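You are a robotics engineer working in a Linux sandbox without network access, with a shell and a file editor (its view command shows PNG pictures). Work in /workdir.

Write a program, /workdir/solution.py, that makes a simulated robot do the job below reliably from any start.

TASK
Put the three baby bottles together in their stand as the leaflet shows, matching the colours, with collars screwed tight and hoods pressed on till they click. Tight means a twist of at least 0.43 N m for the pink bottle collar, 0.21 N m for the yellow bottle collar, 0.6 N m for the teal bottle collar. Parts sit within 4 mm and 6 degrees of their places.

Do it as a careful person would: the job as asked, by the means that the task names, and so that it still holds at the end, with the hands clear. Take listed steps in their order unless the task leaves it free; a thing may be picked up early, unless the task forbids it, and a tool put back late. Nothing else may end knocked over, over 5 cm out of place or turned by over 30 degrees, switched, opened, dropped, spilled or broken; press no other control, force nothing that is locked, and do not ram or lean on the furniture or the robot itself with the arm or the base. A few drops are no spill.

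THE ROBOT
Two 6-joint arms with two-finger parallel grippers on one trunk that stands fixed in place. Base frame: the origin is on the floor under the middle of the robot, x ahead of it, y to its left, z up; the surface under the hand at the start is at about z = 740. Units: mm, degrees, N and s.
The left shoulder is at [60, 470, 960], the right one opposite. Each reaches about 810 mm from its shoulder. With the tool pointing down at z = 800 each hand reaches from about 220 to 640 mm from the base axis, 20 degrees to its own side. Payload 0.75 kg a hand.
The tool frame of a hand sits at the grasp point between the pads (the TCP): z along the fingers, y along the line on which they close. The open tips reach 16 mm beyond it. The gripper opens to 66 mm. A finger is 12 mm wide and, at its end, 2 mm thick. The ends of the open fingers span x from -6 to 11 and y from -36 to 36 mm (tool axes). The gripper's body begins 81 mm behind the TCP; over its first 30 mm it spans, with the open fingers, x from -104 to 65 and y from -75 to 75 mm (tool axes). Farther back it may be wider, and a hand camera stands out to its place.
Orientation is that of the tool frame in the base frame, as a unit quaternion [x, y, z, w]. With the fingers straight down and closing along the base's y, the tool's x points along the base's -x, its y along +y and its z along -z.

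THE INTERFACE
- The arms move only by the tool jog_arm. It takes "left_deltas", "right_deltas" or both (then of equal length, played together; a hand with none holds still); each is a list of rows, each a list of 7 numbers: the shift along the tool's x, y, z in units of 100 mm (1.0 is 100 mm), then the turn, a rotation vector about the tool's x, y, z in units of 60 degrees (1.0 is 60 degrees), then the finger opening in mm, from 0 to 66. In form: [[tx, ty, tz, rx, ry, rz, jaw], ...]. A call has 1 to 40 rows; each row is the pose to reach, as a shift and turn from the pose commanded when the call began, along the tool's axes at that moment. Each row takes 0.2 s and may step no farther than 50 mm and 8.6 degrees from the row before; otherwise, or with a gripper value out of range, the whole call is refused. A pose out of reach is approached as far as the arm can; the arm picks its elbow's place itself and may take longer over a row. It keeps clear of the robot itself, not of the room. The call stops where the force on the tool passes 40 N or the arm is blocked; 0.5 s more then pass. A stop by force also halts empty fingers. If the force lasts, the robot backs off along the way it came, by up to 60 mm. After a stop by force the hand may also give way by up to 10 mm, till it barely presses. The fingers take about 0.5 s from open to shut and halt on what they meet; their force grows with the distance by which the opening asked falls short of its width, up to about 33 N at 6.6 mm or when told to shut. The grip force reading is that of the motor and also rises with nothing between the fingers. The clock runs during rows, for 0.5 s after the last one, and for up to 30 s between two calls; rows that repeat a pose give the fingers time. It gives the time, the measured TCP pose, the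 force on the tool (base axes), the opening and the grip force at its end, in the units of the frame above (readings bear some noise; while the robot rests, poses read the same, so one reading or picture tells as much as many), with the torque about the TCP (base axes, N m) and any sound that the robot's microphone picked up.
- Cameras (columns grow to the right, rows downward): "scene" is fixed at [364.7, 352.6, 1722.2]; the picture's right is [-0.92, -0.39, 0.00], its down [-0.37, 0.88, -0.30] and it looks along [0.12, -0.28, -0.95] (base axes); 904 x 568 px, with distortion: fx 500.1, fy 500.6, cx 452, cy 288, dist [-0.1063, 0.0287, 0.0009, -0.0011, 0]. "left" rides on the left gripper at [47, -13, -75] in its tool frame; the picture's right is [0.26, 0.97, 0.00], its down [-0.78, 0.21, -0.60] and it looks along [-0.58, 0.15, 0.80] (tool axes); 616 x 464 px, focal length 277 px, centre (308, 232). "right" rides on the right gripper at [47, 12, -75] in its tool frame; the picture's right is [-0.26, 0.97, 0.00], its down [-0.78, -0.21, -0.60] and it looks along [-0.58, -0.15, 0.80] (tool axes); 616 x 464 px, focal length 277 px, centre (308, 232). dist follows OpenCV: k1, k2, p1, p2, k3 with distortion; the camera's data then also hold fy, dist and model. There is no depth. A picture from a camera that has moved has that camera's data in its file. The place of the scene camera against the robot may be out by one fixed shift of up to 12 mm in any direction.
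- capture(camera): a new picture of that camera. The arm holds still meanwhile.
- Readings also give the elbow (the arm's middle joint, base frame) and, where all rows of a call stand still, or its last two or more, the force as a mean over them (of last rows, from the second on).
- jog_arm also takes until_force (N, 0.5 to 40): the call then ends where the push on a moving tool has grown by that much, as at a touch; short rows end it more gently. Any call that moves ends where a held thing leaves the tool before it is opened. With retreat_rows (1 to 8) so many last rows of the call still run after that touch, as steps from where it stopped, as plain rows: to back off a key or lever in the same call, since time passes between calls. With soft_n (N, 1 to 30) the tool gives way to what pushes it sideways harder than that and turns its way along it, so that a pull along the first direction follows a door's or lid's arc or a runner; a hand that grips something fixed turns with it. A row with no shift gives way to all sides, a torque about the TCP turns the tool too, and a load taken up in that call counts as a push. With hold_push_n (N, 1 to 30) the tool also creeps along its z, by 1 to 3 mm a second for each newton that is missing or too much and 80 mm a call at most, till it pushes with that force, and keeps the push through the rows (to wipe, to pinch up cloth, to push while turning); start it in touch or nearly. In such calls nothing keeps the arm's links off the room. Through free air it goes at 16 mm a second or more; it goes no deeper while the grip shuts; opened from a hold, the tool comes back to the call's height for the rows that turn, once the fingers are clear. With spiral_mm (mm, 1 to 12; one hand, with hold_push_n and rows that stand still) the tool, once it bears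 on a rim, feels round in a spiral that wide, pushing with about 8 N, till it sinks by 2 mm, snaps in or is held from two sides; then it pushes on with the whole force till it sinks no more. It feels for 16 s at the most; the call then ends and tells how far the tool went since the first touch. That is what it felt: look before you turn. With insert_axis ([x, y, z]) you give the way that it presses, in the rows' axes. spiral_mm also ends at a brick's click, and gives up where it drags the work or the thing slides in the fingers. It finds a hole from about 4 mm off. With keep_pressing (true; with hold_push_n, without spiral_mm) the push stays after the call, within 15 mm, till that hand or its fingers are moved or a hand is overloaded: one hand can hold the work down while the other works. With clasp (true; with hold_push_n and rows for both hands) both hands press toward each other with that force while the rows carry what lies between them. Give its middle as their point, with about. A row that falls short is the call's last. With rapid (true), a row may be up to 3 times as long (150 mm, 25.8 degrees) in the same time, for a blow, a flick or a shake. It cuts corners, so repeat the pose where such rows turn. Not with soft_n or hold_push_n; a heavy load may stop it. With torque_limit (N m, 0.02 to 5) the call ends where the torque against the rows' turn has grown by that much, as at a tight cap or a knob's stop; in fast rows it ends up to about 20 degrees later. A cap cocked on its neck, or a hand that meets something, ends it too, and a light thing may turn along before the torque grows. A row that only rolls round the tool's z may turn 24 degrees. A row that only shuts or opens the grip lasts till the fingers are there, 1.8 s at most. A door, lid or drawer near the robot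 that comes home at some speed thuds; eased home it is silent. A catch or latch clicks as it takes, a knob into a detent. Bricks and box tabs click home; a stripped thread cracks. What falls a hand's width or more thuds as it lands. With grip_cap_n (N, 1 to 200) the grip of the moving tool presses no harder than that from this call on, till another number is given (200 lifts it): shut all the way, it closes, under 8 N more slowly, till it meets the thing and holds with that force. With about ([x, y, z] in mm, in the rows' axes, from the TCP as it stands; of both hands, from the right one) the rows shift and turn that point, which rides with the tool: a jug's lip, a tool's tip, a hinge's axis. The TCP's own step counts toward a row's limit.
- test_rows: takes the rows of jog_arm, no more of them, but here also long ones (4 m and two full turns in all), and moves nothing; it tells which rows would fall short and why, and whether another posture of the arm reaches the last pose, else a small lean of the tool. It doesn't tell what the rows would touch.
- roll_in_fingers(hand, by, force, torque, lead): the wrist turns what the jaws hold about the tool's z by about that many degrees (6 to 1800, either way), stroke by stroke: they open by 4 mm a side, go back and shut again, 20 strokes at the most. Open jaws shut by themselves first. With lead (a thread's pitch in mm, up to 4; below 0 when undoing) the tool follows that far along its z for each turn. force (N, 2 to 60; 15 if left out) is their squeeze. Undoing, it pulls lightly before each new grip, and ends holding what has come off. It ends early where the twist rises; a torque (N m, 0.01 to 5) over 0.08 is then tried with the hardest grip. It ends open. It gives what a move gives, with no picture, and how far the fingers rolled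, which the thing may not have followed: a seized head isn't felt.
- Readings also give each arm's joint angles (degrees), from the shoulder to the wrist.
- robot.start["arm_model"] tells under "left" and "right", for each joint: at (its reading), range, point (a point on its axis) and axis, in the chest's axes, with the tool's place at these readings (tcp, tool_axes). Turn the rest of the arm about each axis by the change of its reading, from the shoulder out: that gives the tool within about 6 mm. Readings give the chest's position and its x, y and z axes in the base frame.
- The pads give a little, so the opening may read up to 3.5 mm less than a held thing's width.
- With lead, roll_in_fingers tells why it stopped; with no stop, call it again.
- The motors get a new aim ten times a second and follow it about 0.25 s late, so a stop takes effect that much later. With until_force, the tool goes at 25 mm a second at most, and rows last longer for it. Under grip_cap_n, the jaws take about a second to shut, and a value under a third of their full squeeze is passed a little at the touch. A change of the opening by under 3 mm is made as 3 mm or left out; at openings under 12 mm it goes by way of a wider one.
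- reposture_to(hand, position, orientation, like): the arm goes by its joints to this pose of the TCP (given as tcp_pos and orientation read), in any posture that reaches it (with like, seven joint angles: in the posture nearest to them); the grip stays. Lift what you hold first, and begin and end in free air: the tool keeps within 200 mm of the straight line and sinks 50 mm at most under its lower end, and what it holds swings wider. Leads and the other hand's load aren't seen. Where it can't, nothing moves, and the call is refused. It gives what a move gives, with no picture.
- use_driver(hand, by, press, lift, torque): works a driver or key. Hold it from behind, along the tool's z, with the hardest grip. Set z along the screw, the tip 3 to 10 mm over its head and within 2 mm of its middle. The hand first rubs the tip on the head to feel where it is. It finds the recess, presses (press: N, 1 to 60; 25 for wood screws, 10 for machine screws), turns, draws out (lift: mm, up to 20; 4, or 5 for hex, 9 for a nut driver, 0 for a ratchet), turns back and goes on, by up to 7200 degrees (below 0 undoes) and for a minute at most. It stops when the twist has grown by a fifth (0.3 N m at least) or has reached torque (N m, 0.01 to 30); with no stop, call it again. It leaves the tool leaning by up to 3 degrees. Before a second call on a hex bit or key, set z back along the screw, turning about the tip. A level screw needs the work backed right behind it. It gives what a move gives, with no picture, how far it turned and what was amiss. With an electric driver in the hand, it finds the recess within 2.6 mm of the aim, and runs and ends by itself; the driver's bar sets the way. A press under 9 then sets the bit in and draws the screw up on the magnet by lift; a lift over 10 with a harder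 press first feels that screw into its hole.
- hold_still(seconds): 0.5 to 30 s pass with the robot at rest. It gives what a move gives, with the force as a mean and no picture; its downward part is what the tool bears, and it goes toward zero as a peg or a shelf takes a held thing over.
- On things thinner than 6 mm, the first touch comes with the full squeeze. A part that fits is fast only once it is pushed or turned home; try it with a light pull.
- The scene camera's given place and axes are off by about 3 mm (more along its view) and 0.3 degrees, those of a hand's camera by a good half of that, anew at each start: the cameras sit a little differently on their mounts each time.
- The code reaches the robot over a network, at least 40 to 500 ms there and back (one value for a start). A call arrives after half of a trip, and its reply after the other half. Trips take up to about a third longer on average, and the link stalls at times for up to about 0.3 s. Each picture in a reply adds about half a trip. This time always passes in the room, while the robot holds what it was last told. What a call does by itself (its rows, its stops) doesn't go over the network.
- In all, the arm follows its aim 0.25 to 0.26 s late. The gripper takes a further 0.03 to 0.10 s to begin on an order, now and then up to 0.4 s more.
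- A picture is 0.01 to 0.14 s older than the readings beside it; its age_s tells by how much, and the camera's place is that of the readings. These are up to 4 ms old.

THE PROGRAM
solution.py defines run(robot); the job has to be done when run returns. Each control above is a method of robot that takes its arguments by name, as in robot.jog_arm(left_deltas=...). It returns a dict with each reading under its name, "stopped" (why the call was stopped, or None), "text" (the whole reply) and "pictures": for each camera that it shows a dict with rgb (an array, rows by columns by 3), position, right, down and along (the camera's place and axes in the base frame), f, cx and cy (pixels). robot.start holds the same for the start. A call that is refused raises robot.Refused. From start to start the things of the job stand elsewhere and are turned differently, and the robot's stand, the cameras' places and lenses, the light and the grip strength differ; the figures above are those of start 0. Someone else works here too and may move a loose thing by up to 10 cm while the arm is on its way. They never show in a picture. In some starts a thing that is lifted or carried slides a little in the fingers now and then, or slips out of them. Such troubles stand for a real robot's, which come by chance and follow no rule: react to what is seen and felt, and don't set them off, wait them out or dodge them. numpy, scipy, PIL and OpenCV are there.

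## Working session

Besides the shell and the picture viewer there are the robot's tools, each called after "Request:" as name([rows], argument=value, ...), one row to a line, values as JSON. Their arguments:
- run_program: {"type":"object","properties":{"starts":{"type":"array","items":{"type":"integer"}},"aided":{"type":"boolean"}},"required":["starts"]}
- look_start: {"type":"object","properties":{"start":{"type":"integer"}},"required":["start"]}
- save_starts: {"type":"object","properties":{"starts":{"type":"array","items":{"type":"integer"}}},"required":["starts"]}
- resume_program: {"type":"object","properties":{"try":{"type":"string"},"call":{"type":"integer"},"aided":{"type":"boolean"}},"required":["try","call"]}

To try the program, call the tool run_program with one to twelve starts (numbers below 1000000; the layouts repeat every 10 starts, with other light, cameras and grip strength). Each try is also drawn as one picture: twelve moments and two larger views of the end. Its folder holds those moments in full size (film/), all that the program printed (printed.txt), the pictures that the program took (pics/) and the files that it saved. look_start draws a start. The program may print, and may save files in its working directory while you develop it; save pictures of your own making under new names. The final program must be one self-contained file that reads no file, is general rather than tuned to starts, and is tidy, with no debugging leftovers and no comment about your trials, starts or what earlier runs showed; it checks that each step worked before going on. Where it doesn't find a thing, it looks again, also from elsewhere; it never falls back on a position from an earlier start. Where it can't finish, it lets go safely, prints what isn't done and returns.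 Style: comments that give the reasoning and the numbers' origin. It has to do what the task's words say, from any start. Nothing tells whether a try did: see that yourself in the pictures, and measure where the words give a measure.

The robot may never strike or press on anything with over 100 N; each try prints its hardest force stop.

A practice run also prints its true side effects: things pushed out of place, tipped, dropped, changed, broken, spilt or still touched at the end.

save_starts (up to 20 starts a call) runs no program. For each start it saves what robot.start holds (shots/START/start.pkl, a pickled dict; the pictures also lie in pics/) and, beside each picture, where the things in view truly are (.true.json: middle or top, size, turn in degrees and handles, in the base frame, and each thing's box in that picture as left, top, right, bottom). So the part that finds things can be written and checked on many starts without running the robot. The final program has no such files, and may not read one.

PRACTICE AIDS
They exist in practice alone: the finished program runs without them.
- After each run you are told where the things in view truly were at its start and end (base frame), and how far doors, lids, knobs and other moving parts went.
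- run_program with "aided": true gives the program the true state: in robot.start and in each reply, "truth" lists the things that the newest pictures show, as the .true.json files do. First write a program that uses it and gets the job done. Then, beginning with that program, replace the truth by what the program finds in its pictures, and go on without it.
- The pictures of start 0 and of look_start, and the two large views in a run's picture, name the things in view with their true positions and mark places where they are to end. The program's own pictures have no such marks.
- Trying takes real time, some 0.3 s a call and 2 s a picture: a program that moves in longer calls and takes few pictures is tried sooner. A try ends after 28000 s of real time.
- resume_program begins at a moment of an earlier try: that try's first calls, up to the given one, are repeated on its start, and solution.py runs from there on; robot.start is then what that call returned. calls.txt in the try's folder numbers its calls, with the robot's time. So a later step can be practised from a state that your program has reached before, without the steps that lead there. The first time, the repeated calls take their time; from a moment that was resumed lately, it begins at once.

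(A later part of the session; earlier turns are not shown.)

```bash
cd /workdir && cat src/c_belief.py src/d_arm.py
```

```text
# ------------------------------------------------------------------------------------------- what is known, and how well

class Belief:
    """The errors of all poses and of both arms form one Gaussian, so a look at one thing also tells of the others.

    Each member owns some of its columns, and can `nudge` itself by a correction.
    """

    def __init__(self):
        self.cov, self.members = np.zeros((0, 0)), []

    def enrol(self, member, sigmas):
        first = len(self.cov)
        self.cov = np.pad(self.cov, (0, len(sigmas)))
        self.cov[first:, first:] = np.diag(np.square(sigmas))
        self.members.append(member)
        return slice(first, len(self.cov))

    def nudge(self, correction):
        for member in self.members:
            member.nudge(correction[member.columns])


class Body:
    """Something with a pose in the frame of its parent: an arm, another body, or None for the base frame."""

    def __init__(self, belief, name, shape=None, paint='black'):
        self.belief, self.name, self.shape, self.paint = belief, name, shape, paint
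        self.columns = belief.enrol(self, np.zeros(6))
        self.parent, self.at, self.axes = None, np.zeros(3), np.eye(3)

    def put(self, parent, at, axes, shift, swing, pivot=None):
        """Starts afresh at a pose, with the doubts given as for `loosen`."""
        self.parent, self.at, self.axes = parent, np.array(at, float), axes
        self.belief.cov[self.columns] = self.belief.cov[:, self.columns] = 0
        return self.loosen(shift, swing, pivot)

    def loosen(self, shift, swing, pivot=None):
        """Adds doubt: sigmas along, and in degrees about, the parent's axes; the swing is about `pivot`."""
        root = np.eye(6)
        if pivot is not None:
            root[:3, 3:] = skew(pivot - self.at)
        root = root * np.r_[shift * np.ones(3), swing * np.full(3, DEG)]
        self.belief.cov[self.columns, self.columns] += root @ root.T
        return self

    def nudge(self, correction):
        self.at, self.axes = self.at + correction[:3], turn(correction[3:]) @ self.axes

    def frame(self):
        return self.parent.pose() if self.parent else (np.zeros(3), np.eye(3))

    def pose(self):
        at, axes = self.frame()
        return at + axes @ self.at, axes @ self.axes

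    def point(self, height=0.):
        at, axes = self.pose()
        return at + height * axes[:, 2]

    def motion(self, point):
        """How the errors shift a point that rides on this body (three rows), and turn the body (three rows)."""
        jac = self.parent.motion(point) if self.parent else np.zeros((6, len(self.belief.cov)))
        at, axes = self.frame()
        lever = skew(at + axes @ self.at - point)
        jac[:, self.columns] += np.block([[axes, lever @ axes], [np.zeros((3, 3)), axes]])
        return jac


# ---------------------------------------------------------------------------------------------------------- arms

class Arm:
    """One arm: its kinematics, what the pictures have taught about its errors, and its moves.

    Joint angles are kept in a plain z-y-y-z-y-z form, which has a closed inverse. `read` are the angles at the
    motors, `q` the true ones.
    """
    # Friction lets a joint rest anywhere in a band round its aim. Half widths and middles of these bands, as moves of
    # the joints to and fro show them: a constant part, and a part per mm of the lever of the hand's weight.
    BAND, BAND_BY_LEVER = np.array([.135, .32, .39, .14, .19, .14]) * DEG, np.array([0, 1.55, 0, 0, 0, 0]) * DEG / 1000
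    DROOP, DROOP_BY_LEVER = np.array([0, -.22, .2, 0, 0, 0]) * DEG, np.array([0, 3, .6, 3.2, 1.1, 0]) * DEG / 1000
    STIFFNESS = np.array([43, 165, 200, 10, 37, 10.4]) * 1000       # N mm a radian, from pressing on a fixed thing
    # Sigmas of the errors; together they make the 2 to 6 degrees by which the hand may differ from its reading.
    OFFSET = np.array([1.5, 1.5, 1.5, 2.5, 2.5, 2.5]) * DEG
    SAG = np.array([0, 1, 1, 2, 2, 0]) * DEG / 1000
    PLAY = np.array([.06, .06, .06, .15, .15, .15]) * DEG
    PLAY_TRAVEL = 10 * DEG          # a joint forgets its play over about this much travel

    def __init__(self, robot, belief, name):
        self.robot, self.belief, self.name = robot, belief, name
        model = robot.start['arm_model'][name]
        chest, origin = np.transpose(robot.start['chest axes']), robot.start['chest position']
        self.used = [i for i, (low, high) in enumerate(model['range']) if high > low]
        points = np.array(model['point'])[self.used] @ chest.T + origin
        tcp = chest @ model['tcp'] + origin
        self.shoulder = points[1]
        self.links = norm(np.diff([points[1], points[2], points[4], tcp], axis=0))
        # Errors, learnt from pictures: joint offsets, sag per lever arm, play that comes and goes, shift of the base.
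        self.errors = np.zeros(21)
        self.offset, self.sag, self.play, self.shift = np.split(self.errors, [6, 12, 18])
        self.columns = belief.enrol(self, np.r_[self.OFFSET, self.SAG, self.PLAY, 4, 4, 3])
        q = self.inverse(tcp, chest @ np.transpose(model['tool_axes']))
        self.sign = np.sign(np.sum(self.chain(q)[3] * (np.array(model['axis'])[self.used] @ chest.T), axis=1))
        self.zero = q - self.sign * np.radians(model['at'])[self.used]
        self.limits = np.sort(self.zero + self.sign * np.radians(model['range'])[self.used].T, axis=0)
        self.lag = np.zeros(6)          # where each joint stands in its friction band
        self.moves = 0                  # free moves that have borne this out since the robot last chose its own aim
        self.jaw = 66.
        self.read = q
        side = -1 if name == 'left' else 1
        self.palm = palm_shape(side)
        self.link_shapes = [link_shape(length) for length in self.links[:2]]
        self.fingers = [Body(belief, 'finger', Finger(y)).put(self, (0, 0, 0), np.eye(3), 0, 0) for y in (-1, 1)]
        self.skins = [self.palm.skin(14)] + [finger.shape.skin(6) for finger in self.fingers]
        self.held, self.heard = None, ''
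        self.note(robot.start)

    def chain(self, q):
        """TCP, tool axes, and a point on and the direction of each joint axis, for one or many postures."""
        q = np.asarray(q)
        frame, point, points, axes = np.eye(3), self.shoulder + np.zeros(q.shape[:-1] + (3,)), [], []
        for i, length in enumerate((0, self.links[0], self.links[1], 0, 0, self.links[2])):
            pitch = i in (1, 2, 4)
            frame = frame @ (about_y if pitch else about_z)(q[..., i])
            points.append(point)
            axes.append(frame[..., 1 if pitch else 2])
            point = point + length * frame[..., 2]
        return point, frame, np.stack(points, -2), np.stack(axes, -2)

    def jacobian(self, q):
        tcp, _, points, axes = self.chain(q)
        return np.concatenate([np.cross(axes, tcp[..., None, :] - points), axes], -1).swapaxes(-1, -2)

    def inverse(self, tcp, axes):
        """The elbow-up posture with the forearm rolled least; nan where the pose is out of reach."""
        upper, fore, hand = self.links
        wrist = tcp - hand * axes[..., 2] - self.shoulder - self.shift
        span = norm(wrist)
        bend = (span ** 2 - upper ** 2 - fore ** 2) / (2 * upper * fore)
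        elbow = np.arccos(np.where(abs(bend) <= 1, bend, np.nan))
        lean = np.arccos(wrist[..., 2] / span) - np.arctan2(fore * np.sin(elbow), upper + fore * np.cos(elbow))
        waist = heading(wrist)
        rest = (about_z(waist) @ about_y(np.nan_to_num(lean + elbow))).swapaxes(-1, -2) @ axes
        roll = (heading(rest[..., 2]) + np.pi / 2) % np.pi - np.pi / 2
        rest = about_z(-roll) @ rest
        pitch = np.arctan2(rest[..., 0, 2], rest[..., 2, 2])
        return np.stack([waist, lean, elbow, roll, pitch, np.arctan2(rest[..., 1, 0], rest[..., 1, 1])], -1)

    def allows(self, q, spare=2 * DEG):
        """Whether postures are within the joints' ranges, and clear of the stretched elbow's singularity."""
        return ((q > self.limits[0] + spare) & (q < self.limits[1] - spare)).all(-1) & (q[..., 2] > 16 * DEG)

    def bearing(self, point):
        return heading(point - self.shoulder)

    def error(self, q):
        """True minus read joint angles. A joint sags with the lever of the hand's weight about it."""
        return self.offset + self.sag * self.jacobian(q)[..., 2, :] + self.play * self.memory(q)

    def memory(self, q):
        return np.exp(-abs(q - self.read) / self.PLAY_TRAVEL)

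    def nudge(self, correction):
        self.errors += correction

    def motion(self, point):
        """As Body.motion, for the hand."""
        joints = self.jacobian(self.q)
        joints[:3] += skew(self.pose()[0] - point) @ joints[3:]
        jac = np.zeros((6, len(self.belief.cov)))
        jac[:, self.columns] = np.c_[joints, joints * self.jacobian(self.read)[2], joints, np.eye(6, 3)]
        return jac

    def solids(self):
        """The arm's own pieces as (shape, position, axes, owner)."""
        q = self.q
        joints = self.chain(q)[2] + self.shift
        links = [(shape, joints[i], about_z(q[0]) @ about_y(q[1:i + 1].sum()), self)
                 for i, shape in zip((1, 2), self.link_shapes)]
        return links + [(self.palm, *self.pose(), self)] + [(f.shape, *f.pose(), f) for f in self.fingers]

    @property
    def q(self):
        return self.read + self.error(self.read)

    def pose(self, q=None):
        tcp, axes = self.chain(self.q if q is None else q)[:2]
        return tcp + self.shift, axes

    def note(self, reply):
        """Takes in a reply. Joint and tool readings are both rounded, so the two are averaged by their steps."""
        get = lambda key: np.array(reply[f'{self.name}_{key}'], float)
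        q = self.zero + self.sign * np.radians(get('joint angles'))[self.used]
        tcp, axes = self.chain(q)[:2]
        miss = np.r_[get('tcp_pos') - tcp, turn_vector(Rotation.from_quat(get('orientation')).as_matrix() @ axes.T)]
        weight = 1 / np.repeat([.15, .055 * DEG], 3)
        jac = self.jacobian(q) * weight[:, None]
        q = q + np.linalg.solve(jac.T @ jac + np.eye(6) / (.03 * DEG) ** 2, jac.T @ (weight * miss))
        kept, play, cov = self.memory(q), np.arange(12, 18) + self.columns.start, self.belief.cov
        self.play *= kept
        cov[play] *= kept[:, None]
        cov[:, play] *= kept
        cov[play, play] += (1 - kept ** 2) * self.PLAY ** 2
        self.read = q
        self.force, self.torque, self.gap = get('wrist_force'), get('wrist_torque'), float(get('finger_gap'))
        self.reply = reply
        for finger in self.fingers:
            finger.at[1] = finger.shape.side * self.gap / 2

    def jog(self, rows, **options):
        """Returns why the call ended early, or None."""
        self.note(self.robot.jog_arm(**{f'{self.name}_deltas': np.asarray(rows, float).tolist()}, **options))
        self.heard += ''.join(line for line in self.reply['text'].splitlines() if line.startswith('heard'))
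        return self.reply['stopped'] or ('out of reach' if 'out of reach' in self.reply['text'] else None)

    def command(self, aims, **options):
        """Sends motor aims as rows. Returns why the call ended early, or None."""
        start, start_axes = self.chain(self.aim)[:2]
        tcp, axes = self.chain(aims)[:2]
        rows = np.c_[(tcp - start) @ start_axes / 100, turn_vector(start_axes.T @ axes) / (60 * DEG),
                     np.full(len(aims), self.jaw)]
        stopped = self.jog(rows, **options)
        # After a stop the robot aims at where it stands.
        self.lag = self.read - (self.read if stopped else aims[-1]) - self.band(self.read)[1]
        self.moves *= not stopped
        return stopped

    def follow(self, path, free=True):
        """Runs through true postures, aiming ahead of each joint by its friction band."""
        before, lag, aims = self.read, self.lag, [self.aim]
        wanted = path - self.error(path)
        # A joint with under 0.4 mm to do is aimed at the middle of its band, where its friction holds it still.
        busy = abs(wanted - before).max(0) > .04 * DEG
        for q, step in zip(wanted, np.diff(np.vstack([before, wanted]), axis=0)):
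            band, middle = self.band(q)
            lag = busy * np.clip(lag - 12 * step, -band, band)      # the aim crosses a band 12 times as fast
            aims.extend(self.sweep(aims[-1], q - lag - middle, 1.35))
        for piece in np.array_split(aims[1:] + aims[-1:], 1 + len(aims) // 40):
            stopped = self.command(piece)
            if stopped:
                return stopped
        if free:
            # A joint that has moved trails by its band. Each call misses by about 1 mm, so this is averaged.
            self.moves += 1
            moved = (abs(lag) >= band) & ((self.read - before) * np.sign(lag) < -.25 * DEG)
            self.lag += (np.where(moved, lag, np.clip(self.lag, -band, band)) - self.lag) / min(self.moves, 6)
        return None

    def leap(self, q):
        """Goes to a near posture by the joints; rows, being poses, cannot steer a wrist that is straight."""
        aim = q - self.error(q) - self.band(q)[1]
        tcp, axes = self.chain(aim)[:2]
        like = np.zeros(7)
        like[self.used] = np.degrees(self.sign * (aim - self.zero))
        self.note(self.robot.reposture_to(hand=self.name, position=tcp.tolist(), like=like.tolist(),
                                          orientation=Rotation.from_matrix(axes).as_quat().tolist()))
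        self.lag = self.read - aim - self.band(self.read)[1]
        return self.reply['stopped']

    def sink(self, depth, force):
        """Creeps straight down till the hand pushes with that force. Unlike a move, this adds no scatter."""
        rates, before = np.linalg.solve(self.jacobian(self.q), np.r_[-UP, 0, 0, 0]), self.read
        way = unit(self.jacobian(self.aim)[:3] @ rates) @ self.chain(self.aim)[1]
        rows = [[0, 0, 0, 0, 0, 0, self.jaw]] * min(int(4 + 2 * depth / force), 40)     # 2.5 mm a second and newton
        stopped = self.jog(rows, hold_push_n=force, insert_axis=way.tolist())
        band = self.band(self.read)[0]
        trailing = abs(rates * (self.chain(self.read)[0] - self.chain(before)[0])[2]) > band
        self.lag, self.moves = np.where(trailing, -np.sign(rates) * band, self.lag), 0
        return stopped

    def line(self, start, tcp, axes, step=15.):
        """Postures along a straight line from the posture start to a pose."""
        first, first_axes = self.pose(start)
        swing = turn_vector(axes @ first_axes.T)
        count = int(max(norm(tcp - first) / step, norm(swing) / (4 * DEG))) + 1
        t = np.arange(1, count + 1)[:, None] / count
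        return self.inverse(first + t * (tcp - first), turn(t * swing) @ first_axes)

    def sweep(self, start, end, size=1.):
        """Postures along a straight line of the joints; steps of size 1 take the tool up to 30 mm and 6 degrees."""
        tcp, axes = self.chain(np.linspace(start, end, 21))[:2]
        turns = norm(turn_vector(axes[1:] @ axes[:-1].swapaxes(1, 2)))
        count = int(20 / size * max(norm(np.diff(tcp, axis=0)).max() / 30, turns.max() / (6 * DEG))) + 1
        return np.linspace(start, end, count + 1)[1:]

    @property
    def aim(self):
        return self.read - self.lag - self.band(self.read)[1]

    def band(self, q):
        lever = -self.jacobian(q)[2]
        return self.BAND + self.BAND_BY_LEVER * abs(lever), self.DROOP + self.DROOP_BY_LEVER * lever

    def grip(self, jaw, force=200):
        self.jaw, before = jaw, self.read
        self.jog([[0, 0, 0, 0, 0, 0, jaw]] * 3, grip_cap_n=force)
        self.lag = self.lag + self.read - before

    def roll(self, angle, step, **options):
        """Turns the last joint alone, clockwise as the hand looks; `step` is the turn per row."""
        count = int(np.ceil(abs(angle) / step))
        return self.command(self.aim + np.outer(np.arange(1, count + 1) / count, np.eye(6)[5] * angle), **options)
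```

```bash
cd /workdir && cat src/e_vision.py src/f_world.py
```

```text
# ------------------------------------------------------------------------------------------------------ pictures

CONTRAST = np.array([.15, 1., 1.])  # shading changes brightness far more than hue, so brightness counts little


def likeness(looks, paint):
    """1 for a pixel that looks like the paint, 0 for one that does not. Light bleaches a hue, and shade deepens it."""
    paint, chroma = LOOKS[paint], looks[..., 1:]
    strength = np.sum(chroma * paint[..., 1:], axis=-1) / (norm(paint[..., 1:]) ** 2 + 1e-6)
    nearest = paint[..., 1:] * np.clip(strength, np.clip(.35 - looks[..., 0], .15, .45), 2.2)[..., None]
    off = norm(chroma - nearest) / (.08 + .2 * norm(nearest))
    return np.exp(-.5 * (off ** 2 + (looks[..., 0] - paint[..., 0]) ** 2))


class Camera(Body):
    def __init__(self, robot, belief, name, arm=None):
        super().__init__(belief, name)
        picture = robot.start['pictures'][name]
        at, axes = arm.pose() if arm else (np.zeros(3), np.eye(3))
        view = turn(turn_vector(np.transpose([picture[key] for key in ('right', 'down', 'along')])))
        # The stated errors of the mounts; the scene camera has a shift of up to 12 mm on top.
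        self.put(arm, (picture['position'] - at) @ axes, axes.T @ view, *(([1.3, 1.3, 2.2], .15) if arm else (7., .3)))
        self.whites = []            # the table's colour in its pictures so far


class Edges:
    """Points on a thing's visible edges: in its own frame, with their normals in the picture, paints and weights."""

    def __init__(self, points, normals, inside, outside, weights):
        self.points, self.normals, self.inside, self.outside, self.weights = points, normals, inside, outside, weights


class View:
    """One picture, with the means to fit the models of things to it."""
    BORDER = 60                     # room for what straightening the lens pushes outward

    def __init__(self, camera, picture, solids):
        self.camera, self.solids = camera, solids
        rgb, self.valid = picture['rgb'], np.ones(picture['rgb'].shape[:2], np.uint8)
        self.focal = np.array([picture['f'], picture.get('fy', picture['f'])])
        self.centre = np.array([picture['cx'], picture['cy']]) - .5
        if picture.get('dist') is not None:
            lens = lambda centre: np.r_[np.c_[np.diag(self.focal), centre], [[0, 0, 1]]]
            maps = cv2.initUndistortRectifyMap(lens(self.centre), np.array(picture['dist']), None,
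                                               lens(self.centre + self.BORDER),
                                               tuple(n + 2 * self.BORDER for n in rgb.shape[1::-1]), cv2.CV_32FC1)
            rgb, self.valid = cv2.remap(rgb, *maps, cv2.INTER_CUBIC), cv2.remap(self.valid, *maps, cv2.INTER_NEAREST)
            self.centre = self.centre + self.BORDER
        self.valid = cv2.erode(self.valid, np.ones((11, 11)), borderType=cv2.BORDER_CONSTANT, borderValue=0)
        self.rgb = cv2.GaussianBlur(rgb.astype(np.float32), (0, 0), .7)
        self.refresh()
        # 200 is a well lit table; the 12 keeps the grain of dark pixels from passing for colour.
        logs = np.log((self.rgb * (200 / self.white()).astype(np.float32) + 12) / 212)
        self.looks = np.dstack([logs.mean(2), logs[..., 0] - logs[..., 1], logs[..., 2] - logs[..., 1]])

    def refresh(self):
        self.eye, self.axes = self.camera.pose()
        self.scene = self.solids()

    def white(self):
        """The bare table's colour, which takes out the camera's cast and exposure."""
        pixels = np.mgrid[8:self.rgb.shape[1]:16, 8:self.rgb.shape[0]:16].reshape(2, -1).T
        depth, paint, _ = self.trace(pixels)
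        spots = self.eye + self.rays(pixels) * np.minimum(depth, 1e4)[:, None]
        near = (spots[:, 0] > 200) & (spots[:, 0] < 680) & (abs(spots[:, 1]) < 500)
        colours = self.sample(self.rgb, pixels)[(paint == PAINT['table']) & near & self.shows(pixels)]
        if len(colours) > 100 or not self.camera.whites:
            colours = colours if len(colours) > 10 else self.rgb.reshape(-1, 3)
            self.camera.whites.append(np.median(colours[colours.sum(1) >= np.median(colours.sum(1))], axis=0) * .96)
        return np.median(self.camera.whites[-7:], axis=0)

    def project(self, points):
        local = (points - self.eye) @ self.axes
        return local[..., :2] / np.maximum(local[..., 2:], 5) * self.focal + self.centre

    def rays(self, pixels):
        return unit(np.c_[(pixels - self.centre) / self.focal, np.ones(len(pixels))]) @ self.axes.T

    def shows(self, pixels):
        return self.sample(self.valid, pixels, cv2.INTER_NEAREST) > 0

    @staticmethod
    def sample(image, pixels, how=cv2.INTER_LINEAR):
        grid = np.asarray(pixels, np.float32).reshape((-1,) + pixels.shape[-2:])
        values = cv2.remap(image, grid, None, how, borderMode=cv2.BORDER_REPLICATE)
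        return values.reshape(pixels.shape[:-1] + image.shape[2:])

    def trace(self, pixels, instead=None):
        """Depth, paint and owner of what the model has at these pixels; `instead` is a solid in another place."""
        rays = self.rays(pixels)
        depth, paint = np.full(len(rays), np.inf), np.full(len(rays), PAINT['table'])
        owners = np.full(len(rays), None)
        scene = [solid for solid in self.scene if solid[3] is not instead[3]] + [instead] if instead else self.scene
        for shape, at, axes, owner in scene:
            middle = at + axes @ shape.middle - self.eye
            near = np.flatnonzero(middle @ middle - np.maximum(rays @ middle, 0) ** 2 < shape.radius ** 2)
            if len(near):
                far, skin = shape.hit((self.eye - at) @ axes, rays[near] @ axes)
                first = far < depth[near]
                depth[near[first]], paint[near[first]], owners[near[first]] = far[first], skin[first], owner
        return depth, paint, owners

    def edges(self, thing, at, axes):
        """The edges that the thing would show at this pose, or None."""
        parts, squash = [], thing.shape.squash
        for points, steps, inside, outside, counts in thing.shape.edges((self.eye - at) @ axes / squash):
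            k = np.broadcast_to(counts, len(points))
            parts.append((points[k] * squash, steps[k] * squash,
                          np.full(k.sum(), PAINT[inside]), np.full(k.sum(), PAINT.get(outside, BEHIND))))
        local, steps, inside, outside = map(np.concatenate, zip(*parts))
        points = at + local @ axes.T
        pixels = self.project(points)
        keep = ((points - self.eye) @ self.axes[:, 2] > 20) & self.shows(pixels)
        if keep.sum() < 4:
            return None
        local, steps, inside, outside, points, pixels = (a[keep] for a in (local, steps, inside, outside, points, pixels))
        along = (self.project(points + .1 * steps @ axes.T) - pixels) * 10
        normals = unit(along[:, ::-1] * [-1, 1])
        traced = self.trace(np.vstack([pixels, pixels - 2 * normals, pixels + 2.5 * normals]),
                            (thing.shape, at, axes, thing))
        depth, paint, owners = (a.reshape(3, -1) for a in traced)
        behind = depth - norm(points - self.eye)
        keep = ((behind[0] > -3) & (owners[1] == thing) & (paint[1] == inside)
                & np.where(outside == BEHIND, behind[2] > -3, (paint[2] == outside) & (owners[2] == thing)))
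        # A point counts by the stretch of edge it stands for, and by the contrast to be expected there.
        contrast = np.sqrt((LOOKS[inside] - LOOKS[paint[2]]) ** 2 @ CONTRAST)
        weights = np.minimum(norm(along) / 4, 1.5) * np.minimum(contrast / .3, 1)
        weights[(inside == PAINT['glass']) & (outside == BEHIND)] *= .4
        keep &= contrast > .05
        return Edges(*(a[keep] for a in (local, normals, inside, paint[2], weights))) if keep.sum() > 3 else None

    def response(self, edges, pixels, reach=2.):
        """For pixels[edge point, place]: from 0 to 1, how like the expected edge the picture is there."""
        step = reach * edges.normals[:, None]
        inner, outer = self.sample(self.looks, pixels - step), self.sample(self.looks, pixels + step)
        expected = LOOKS[edges.inside] - LOOKS[edges.outside]
        probe = expected * CONTRAST / (expected ** 2 @ CONTRAST)[:, None]
        share = ((inner - outer) @ probe[:, :, None])[..., 0]
        share = np.where(edges.inside[:, None] == PAINT['glass'], abs(share), share)    # glass is lighter or darker
        return np.clip(3 * share - .2, 0, 1) * np.minimum(1.5 * likeness(inner, edges.inside[:, None]), 1)

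    def slopes(self, points, middle):
        """Pixels per shift of, and turn about, `middle`: [point, pixel axis, 6]."""
        local = (points - self.eye) @ self.axes
        shift = (self.axes.T[:2] - (local[:, :2] / local[:, 2:])[..., None] * self.axes[:, 2])
        shift = shift * (self.focal / local[:, 2:])[..., None]
        return np.concatenate([shift, np.cross((points - middle)[:, None], shift)], axis=2)

    def scatter(self, edges, at, axes, middle, root):
        """Tries poses drawn from the doubt (root @ root.T), and narrows down on the best. Gives its twist."""
        some = slice(None, None, 1 + len(edges.points) // 90)
        few = Edges(*(a[some] for a in vars(edges).values()))
        points = at + few.points @ axes.T
        pixels, slopes = self.project(points), self.slopes(points, middle) @ root
        best, spread, random = np.zeros(6), 1.3 * np.eye(6), np.random.default_rng(0)
        for _ in range(5):
            blur = np.sqrt(np.mean(norm(slopes @ spread) ** 2))
            if blur < 1:
                break
            tries = best + random.normal(size=(int(np.clip(30 * blur ** 2, 150, 2500)), 6)) @ spread.T
            tries[0] = best
            found = self.response(few, pixels[:, None] + (slopes @ tries.T).swapaxes(1, 2), np.clip(blur / 4, 2, 4))
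            order = np.argsort(.01 * norm(tries) ** 2 - few.weights @ found / few.weights.sum())
            best = tries[order[0]]
            spread = np.linalg.cholesky(.3 * np.cov(tries[order[:12]].T) + .06 * spread @ spread.T)
        return root @ best

    def snap(self, edges, pixels, reach):
        """Looks along each normal for the edge. Gives where it is and how sure that is."""
        steps = np.arange(-reach - 1, reach + 1.01, .5)
        line = pixels[:, None] + steps[:, None] * edges.normals[:, None]
        colours = self.sample(self.rgb, line)
        sharp, like = norm(colours[:, 2:] - colours[:, :-2]), self.response(edges, line[:, 1:-1])
        peaks = (sharp[:, 1:-1] >= sharp[:, :-2]) & (sharp[:, 1:-1] >= sharp[:, 2:])
        merit = peaks * (np.sqrt(sharp) * like)[:, 1:-1] * np.exp(-.5 * (steps[2:-2] / reach) ** 2)
        rows, k = np.arange(len(pixels)), merit.argmax(1) + 1
        a, b, c = (sharp[rows, k + i] for i in (-1, 0, 1))
        place = steps[k + 1] + np.clip(.25 * (a - c) / np.minimum(a - 2 * b + c, -1e-3), -.5, .5)
        return pixels + place[:, None] * edges.normals, like[rows, k] * np.minimum(b / 6, 1) * (merit.max(1) > 0)

    def misses(self, fit, at, axes):
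        return np.sum((fit.pixels - self.project(at + fit.points @ axes.T)) * fit.normals, axis=1)

    def evidence(self, fit, at, axes, middle):
        """Information matrix and vector of a fit on the thing's twist about `middle`."""
        slopes = np.sum(self.slopes(at + fit.points @ axes.T, middle) * fit.normals[..., None], axis=1)
        weighted = slopes.T * fit.trust
        return weighted @ slopes, weighted @ self.misses(fit, at, axes)

    def vagueness(self, thing, middle):
        """What no number of edge points can average out: the model's errors and a third of a pixel."""
        sigma = np.hypot(thing.shape.vagueness, norm(middle - self.eye) / self.focal[0] / 3)
        return np.diag(np.repeat([sigma, sigma / thing.shape.radius], 3) ** 2)

    def fit(self, thing, at, axes, doubt):
        """Fits the thing near a pose; `doubt` is the covariance of a twist about its middle. None if it is hidden."""
        middle = at + axes @ thing.shape.middle
        moved = lambda twist: (middle + twist[:3] + turn(twist[3:]) @ (at - middle), turn(twist[3:]) @ axes)
        doubt = doubt + self.vagueness(thing, middle)
        fit = self.edges(thing, at, axes)
        if not fit:
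            return None
        twist = self.scatter(fit, at, axes, middle, np.linalg.cholesky(doubt))
        for reach in (4, 3, 2):
            fit = self.edges(thing, *moved(twist)) if reach != 3 and twist.any() else fit
            if not fit:
                return None
            here, turned = moved(twist)
            fit.pixels, fit.sure = self.snap(fit, self.project(here + fit.points @ turned.T), reach)
            for _ in range(2):
                # An edge point is good to a third of the reach; those that stray farther are weighted down.
                misses, slack = self.misses(fit, *moved(twist)), reach / 3
                fit.trust = fit.weights * fit.sure / (slack + misses ** 2 / (4 * slack)) ** 2
                matrix, vector = self.evidence(fit, *moved(twist), middle + twist[:3])
                twist = np.linalg.solve(np.eye(6) + doubt @ matrix, doubt @ (vector + matrix @ twist))
        # Glass alone is no proof: only the band tells one bottle from another.
        telling = fit.weights * ((fit.inside != PAINT['glass']) | (fit.outside == PAINT.get(thing.paint)))
        fit.thing, fit.pose, fit.extent = thing, moved(twist), 4 * telling.sum()
        shown = fit.sure / (1 + (misses / 1.8) ** 4)
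        fit.quality = min(weights @ shown / (weights.sum() + 1e-6) for weights in (telling, fit.weights))
        fit.surprise = np.sqrt(twist @ np.linalg.solve(doubt, twist))
        return fit

    def fill(self, fit):
        """How far the picture has the thing's own colour within the outline; this tells a hood from a collar."""
        thing, (at, axes) = fit.thing, fit.pose
        corners = self.project(at + thing.shape.corners @ axes.T)
        pixels = corners.min(0) + np.ptp(corners, axis=0) * np.mgrid[:1:24j, :1:24j].reshape(2, -1).T
        _, paint, owners = self.trace(pixels, (thing.shape, at, axes, thing))
        own = (owners == thing) & (paint == PAINT[thing.paint]) & self.shows(pixels)
        like = likeness(self.sample(self.looks, pixels), PAINT[thing.paint])[own]
        return np.minimum(2.5 * like, 1).sum() / (own.sum() + 1e-6)

    def spots(self, paint, height, size):
        """Likely places of a patch of a paint and size at a height, as (position, yaw), the best first."""
        cell, corner = 4., np.array([180., -620.])
        grid = np.mgrid[:170, :310].transpose(1, 2, 0) * cell + corner
        points = np.dstack([grid, np.full(grid.shape[:2], height)])
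        pixels = self.project(points)
        seen = self.shows(pixels) & ((points - self.eye) @ self.axes[:, 2] > 20)
        looks = self.sample(self.looks, pixels)
        plan = seen * likeness(looks, PAINT[paint]) * (1 - likeness(looks, PAINT['table']))
        span = int(norm(np.array(size)) / 2 / cell) + 5
        offsets = np.mgrid[-span:span + 1, -span:span + 1].transpose(1, 2, 0) * cell
        yaws, scores = np.arange(0, 180, 5 if size[0] != size[1] else 180) * DEG, []
        for yaw in yaws:
            out = (abs(offsets @ about_z(yaw)[:2, :2]) - np.array(size) / 2).max(2)
            patch, border = (out < 0) & (out > -25), (out > 4) & (out < 16)
            scores.append(cv2.filter2D(plan, -1, patch / patch.sum() - border / border.sum()))
        score, yaw = np.max(scores, axis=0), yaws[np.argmax(scores, axis=0)]
        peaks = np.argwhere((score == cv2.dilate(score, np.ones((11, 11)))) & (score > .04) & seen)
        return [(points[i, j], yaw[i, j]) for i, j in sorted(peaks, key=lambda p: -score[tuple(p)])]


# --------------------------------------------------------------------------------------------------------- things

class Thing(Body):
    # For a search: the height and size of the patch of its paint that each kind shows from above.
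    PATCHES = dict(tray=(10, (170, 260)), stand=(36, STAND_SIZE[:2]), bottle=(77, (36, 36)), teat=(12, (30, 30)),
                   collar=(15, (44, 44)), hood=(25, (44, 44)))
    # The tilts in degrees at which a part that has fallen over comes to rest; they follow from its outline.
    FALLEN = dict(bottle=(90,), teat=(113,), collar=(90, 180), hood=(91.5, 180))

    def __init__(self, belief, kind, paint, colour=None):
        shape = Tray() if kind == 'tray' else Stand() if kind == 'stand' else part_shape(kind, paint)
        super().__init__(belief, f'{paint} {kind}' if paint in COLOURS else kind, shape, paint)
        self.kind, self.colour, self.part = kind, colour, isinstance(shape, Turned)
        self.skin = shape.skin(10)
        self.base = self.seat = None    # what it goes on, and where its own base then is in that one's frame
        self.known, self.seen, self.missed, self.sightings = False, False, False, 0

    @property
    def seated(self):
        return self.known and self.parent is self.base

    def middle(self):
        at, axes = self.pose()
        return at + axes @ self.shape.middle

    def goal(self):
        at, axes = self.base.pose()
        return at + axes @ self.seat

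    def fits(self, at, axes):
        """Whether this pose is in its place, by the task's 4 mm and 6 degrees."""
        return norm(at - self.goal()) < 4 and axes[2, 2] > np.cos(6 * DEG)


class World:
    """The arms, the cameras and the things, kept up to date from pictures."""
    GOOD = .6                       # the share of a thing's expected edges that a picture must show
    SURPRISE = 6.                   # sigmas by which a fit may differ from what was believed

    def __init__(self, robot):
        self.robot, self.belief = robot, Belief()
        self.left, self.right = self.arms = [Arm(robot, self.belief, name) for name in ('left', 'right')]
        for arm in self.arms:
            arm.camera = Camera(robot, self.belief, arm.name, arm)
        self.overhead = Camera(robot, self.belief, 'scene')
        self.trays = [Thing(self.belief, 'tray', 'tray') for _ in range(2)]
        self.stand = Thing(self.belief, 'stand', 'wood')
        self.bottles, self.teats, self.collars, self.hoods = (
            {colour: Thing(self.belief, kind, 'amber' if kind == 'teat' else colour, colour) for colour in COLOURS}
            for kind in ('bottle', 'teat', 'collar', 'hood'))
        self.labels = np.zeros((3, 3))
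        self.things = [member for member in self.belief.members if isinstance(member, Thing)]

    def solids(self):
        room = [(shape, np.zeros(3), np.eye(3), shape) for shape in (TABLE, PLATFORM)]
        return (room + [(thing.shape, *thing.pose(), thing) for thing in self.things if thing.known]
                + self.left.solids() + self.right.solids())

    def floor(self, point):
        """The height of what a loose part rests on there."""
        for thing, height in ((self.stand, STAND_SIZE[2]), *((tray, TRAY_FLOOR) for tray in self.trays)):
            at, axes = thing.pose()
            if thing.known and (abs((point - at) @ axes) < thing.shape.half)[:2].all():
                return TABLE_Z + height
        return TABLE_Z

    def resting(self, thing, spot, yaw, tilt=0.):
        """The pose of a loose thing whose middle is over a spot."""
        axes = about_z(yaw) @ about_y(tilt)
        floor = self.floor(spot) if thing.part else TABLE_Z
        return np.r_[(spot - axes @ thing.shape.middle)[:2], floor - (thing.shape.corners @ axes[2]).min()], axes

    def photograph(self, camera):
        return View(camera, self.robot.capture(camera=camera.name)['pictures'][camera.name], self.solids)

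    def relative(self, view, thing):
        """The thing's middle, and how the errors twist the thing about it as seen from the camera."""
        middle = thing.middle()
        return middle, thing.motion(middle) - view.camera.motion(middle)

    def update(self, view, things):
        """Corrects the belief by those of the things that the picture shows where expected. Gives all fits.

        The largest go first, and each narrows the search for the next. The update is worked out anew from the
        same start each time, as the first corrections are too large to be linear.
        """
        belief, fits, taken = self.belief, {}, []
        prior, total = belief.cov, np.zeros(len(belief.cov))
        extents = {thing: edges.weights.sum() for thing in things if (edges := view.edges(thing, *thing.pose()))}
        queue = sorted(extents, key=lambda thing: (thing.name != 'finger', -extents[thing]))
        again = []
        while queue:
            thing = queue.pop(0)
            jac = self.relative(view, thing)[1]
            doubt = jac @ belief.cov @ jac.T
            fit = fits[thing] = view.fit(thing, *thing.pose(), doubt)
            if not fit:
                continue
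            fit.good = fit.extent > 24 and fit.quality > self.GOOD and fit.surprise < self.SURPRISE
            if not fit.good:
                if thing not in again and len(taken) < len(extents) // 2:
                    again.append(thing)
                    queue.append(thing)
                continue
            taken.append(fit)
            for _ in range(2 if len(taken) < 5 else 1):
                matrix, vector = np.zeros_like(prior), np.zeros_like(total)
                for other in taken:
                    middle, jac = self.relative(view, other.thing)
                    own, pull = view.evidence(other, *other.thing.pose(), middle)
                    blunt = np.linalg.inv(np.eye(6) + own @ view.vagueness(other.thing, middle))
                    matrix += jac.T @ blunt @ own @ jac
                    vector += jac.T @ blunt @ pull
                cov = np.linalg.solve(np.eye(len(prior)) + prior @ matrix, prior)
                step = cov @ (vector + matrix @ total) - total
                belief.cov, total = (cov + cov.T) / 2, total + step
                belief.nudge(step)
                view.refresh()
        return {thing: fit for thing, fit in fits.items() if fit}

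    def spots(self, view, thing, fallen=False):
        """The likeliest places and yaws of a loose thing by its paint, leaving out what other things account for."""
        height, size = thing.PATCHES[thing.kind]
        spots = [(spot, yaw) for spot, yaw in view.spots(thing.paint, TABLE_Z + (25 if fallen else height), size)[:40]
                 if not thing.part or view.trace(view.project(spot[None]))[2][0] in (None, TABLE, thing, *self.trays)]
        return spots[:8 if thing.kind == 'teat' else 4]

    def standing(self, view, thing):
        """Rough poses at which the picture may show the thing upright."""
        for spot, yaw in self.spots(view, thing):
            if thing.kind == 'bottle':
                spot = spot + 20 * unit((spot - view.eye) * [1, 1, 0])      # the band shows on the near side
            yield self.resting(thing, spot, yaw)

    def matches(self, view, thing, poses, shift, swing):
        """The good fits near these poses; the doubts are as for Body.loosen."""
        doubt = np.diag(np.r_[shift * np.ones(3), swing * np.full(3, DEG)] ** 2)
        for pose in poses:
            fit = view.fit(thing, *pose, doubt)
            if fit and fit.extent > 30 and fit.quality > self.GOOD:
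                fit.quality *= view.fill(fit) if thing.part else 1
                if fit.quality > self.GOOD:
                    yield fit

    def taken(self, thing, at):
        return any(norm((at - other.point())[:2]) < (30 if thing.part else 100) for other in self.things
                   if other.known and other is not thing and other.part == thing.part)

    def discover(self, view):
        """Searches for the things that are not yet borne out. Where two would fit one place, the better fit has it."""
        for part in (False, True):
            wanted = [thing for thing in self.things if thing.part == part
                      and (not thing.known or thing.missed and thing.sightings < 2)]
            fits = [fit for thing in wanted
                    for fit in self.matches(view, thing, self.standing(view, thing), (7, 7, 1), (.3, .3, 3))]
            found = []
            for fit in sorted(fits, key=lambda fit: -fit.quality):
                thing, (at, axes) = fit.thing, fit.pose
                if thing not in found and not self.taken(thing, at):
                    at, axes = self.resting(thing, at, heading(axes[:, 0]))
                    found.append(thing.put(None, at, axes, (10, 10, .2), (.05, .05, 0 if part else 3)))
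                    thing.known, thing.sightings = True, 1
            view.refresh()
            view.fits |= self.update(view, found)

    def read_labels(self, view):
        """Adds up how much of each colour the stand's sides show at each well."""
        at, axes = self.stand.pose()
        side = np.sign(axes[:, 1] @ (view.eye - at))
        patch = np.mgrid[-24:25:6, :1, 12:25:4].reshape(3, -1).T + [0, side * STAND_SIZE[1] / 2, 0]
        pixels = view.project(at + (self.stand.shape.wells[:, None] + patch) @ axes.T)
        _, paint, owners = (a.reshape(pixels.shape[:2]) for a in view.trace(pixels.reshape(-1, 2)))
        seen = view.shows(pixels) & (owners == self.stand) & (paint == PAINT['dark wood'])
        looks = view.sample(view.looks, pixels)
        for k, colour in enumerate(COLOURS):
            self.labels[:, k] += np.mean(seen * likeness(looks, PAINT[colour]), axis=1)

    def study(self, camera):
        """Updates all that a new picture shows, and notes what it should show but does not."""
        view = self.photograph(camera)
        known = [thing for thing in self.things if thing.known]
        fingers = camera.parent.fingers if camera.parent and camera.parent.gap > 40 else []
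        view.fits = self.update(view, fingers + known)
        for thing in known:
            fit = view.fits.get(thing)
            if fit and not fit.good and fit.extent > 60:
                # Perhaps it has slid in the fingers, or been nudged.
                doubt = np.diag(np.repeat([6, 6 * DEG if thing.parent else DEG], 3) ** 2)
                fit = view.fit(thing, *thing.pose(), doubt)
                if fit and fit.extent > 60 and fit.quality > self.GOOD + .15:
                    thing.loosen(*((6, 6) if thing.parent else ((6, 6, 0), (0, 0, 0 if thing.part else 3))))
                    view.fits |= self.update(view, [thing])
                thing.missed |= not view.fits[thing].good
            if thing in view.fits and view.fits[thing].good:
                thing.seen, thing.sightings = True, thing.sightings + 1
        return view

    def look(self, *cameras):
        """Gives the last camera's view."""
        for thing in self.things:
            thing.seen = thing.missed = False
        return [self.study(camera) for camera in cameras][-1]
```

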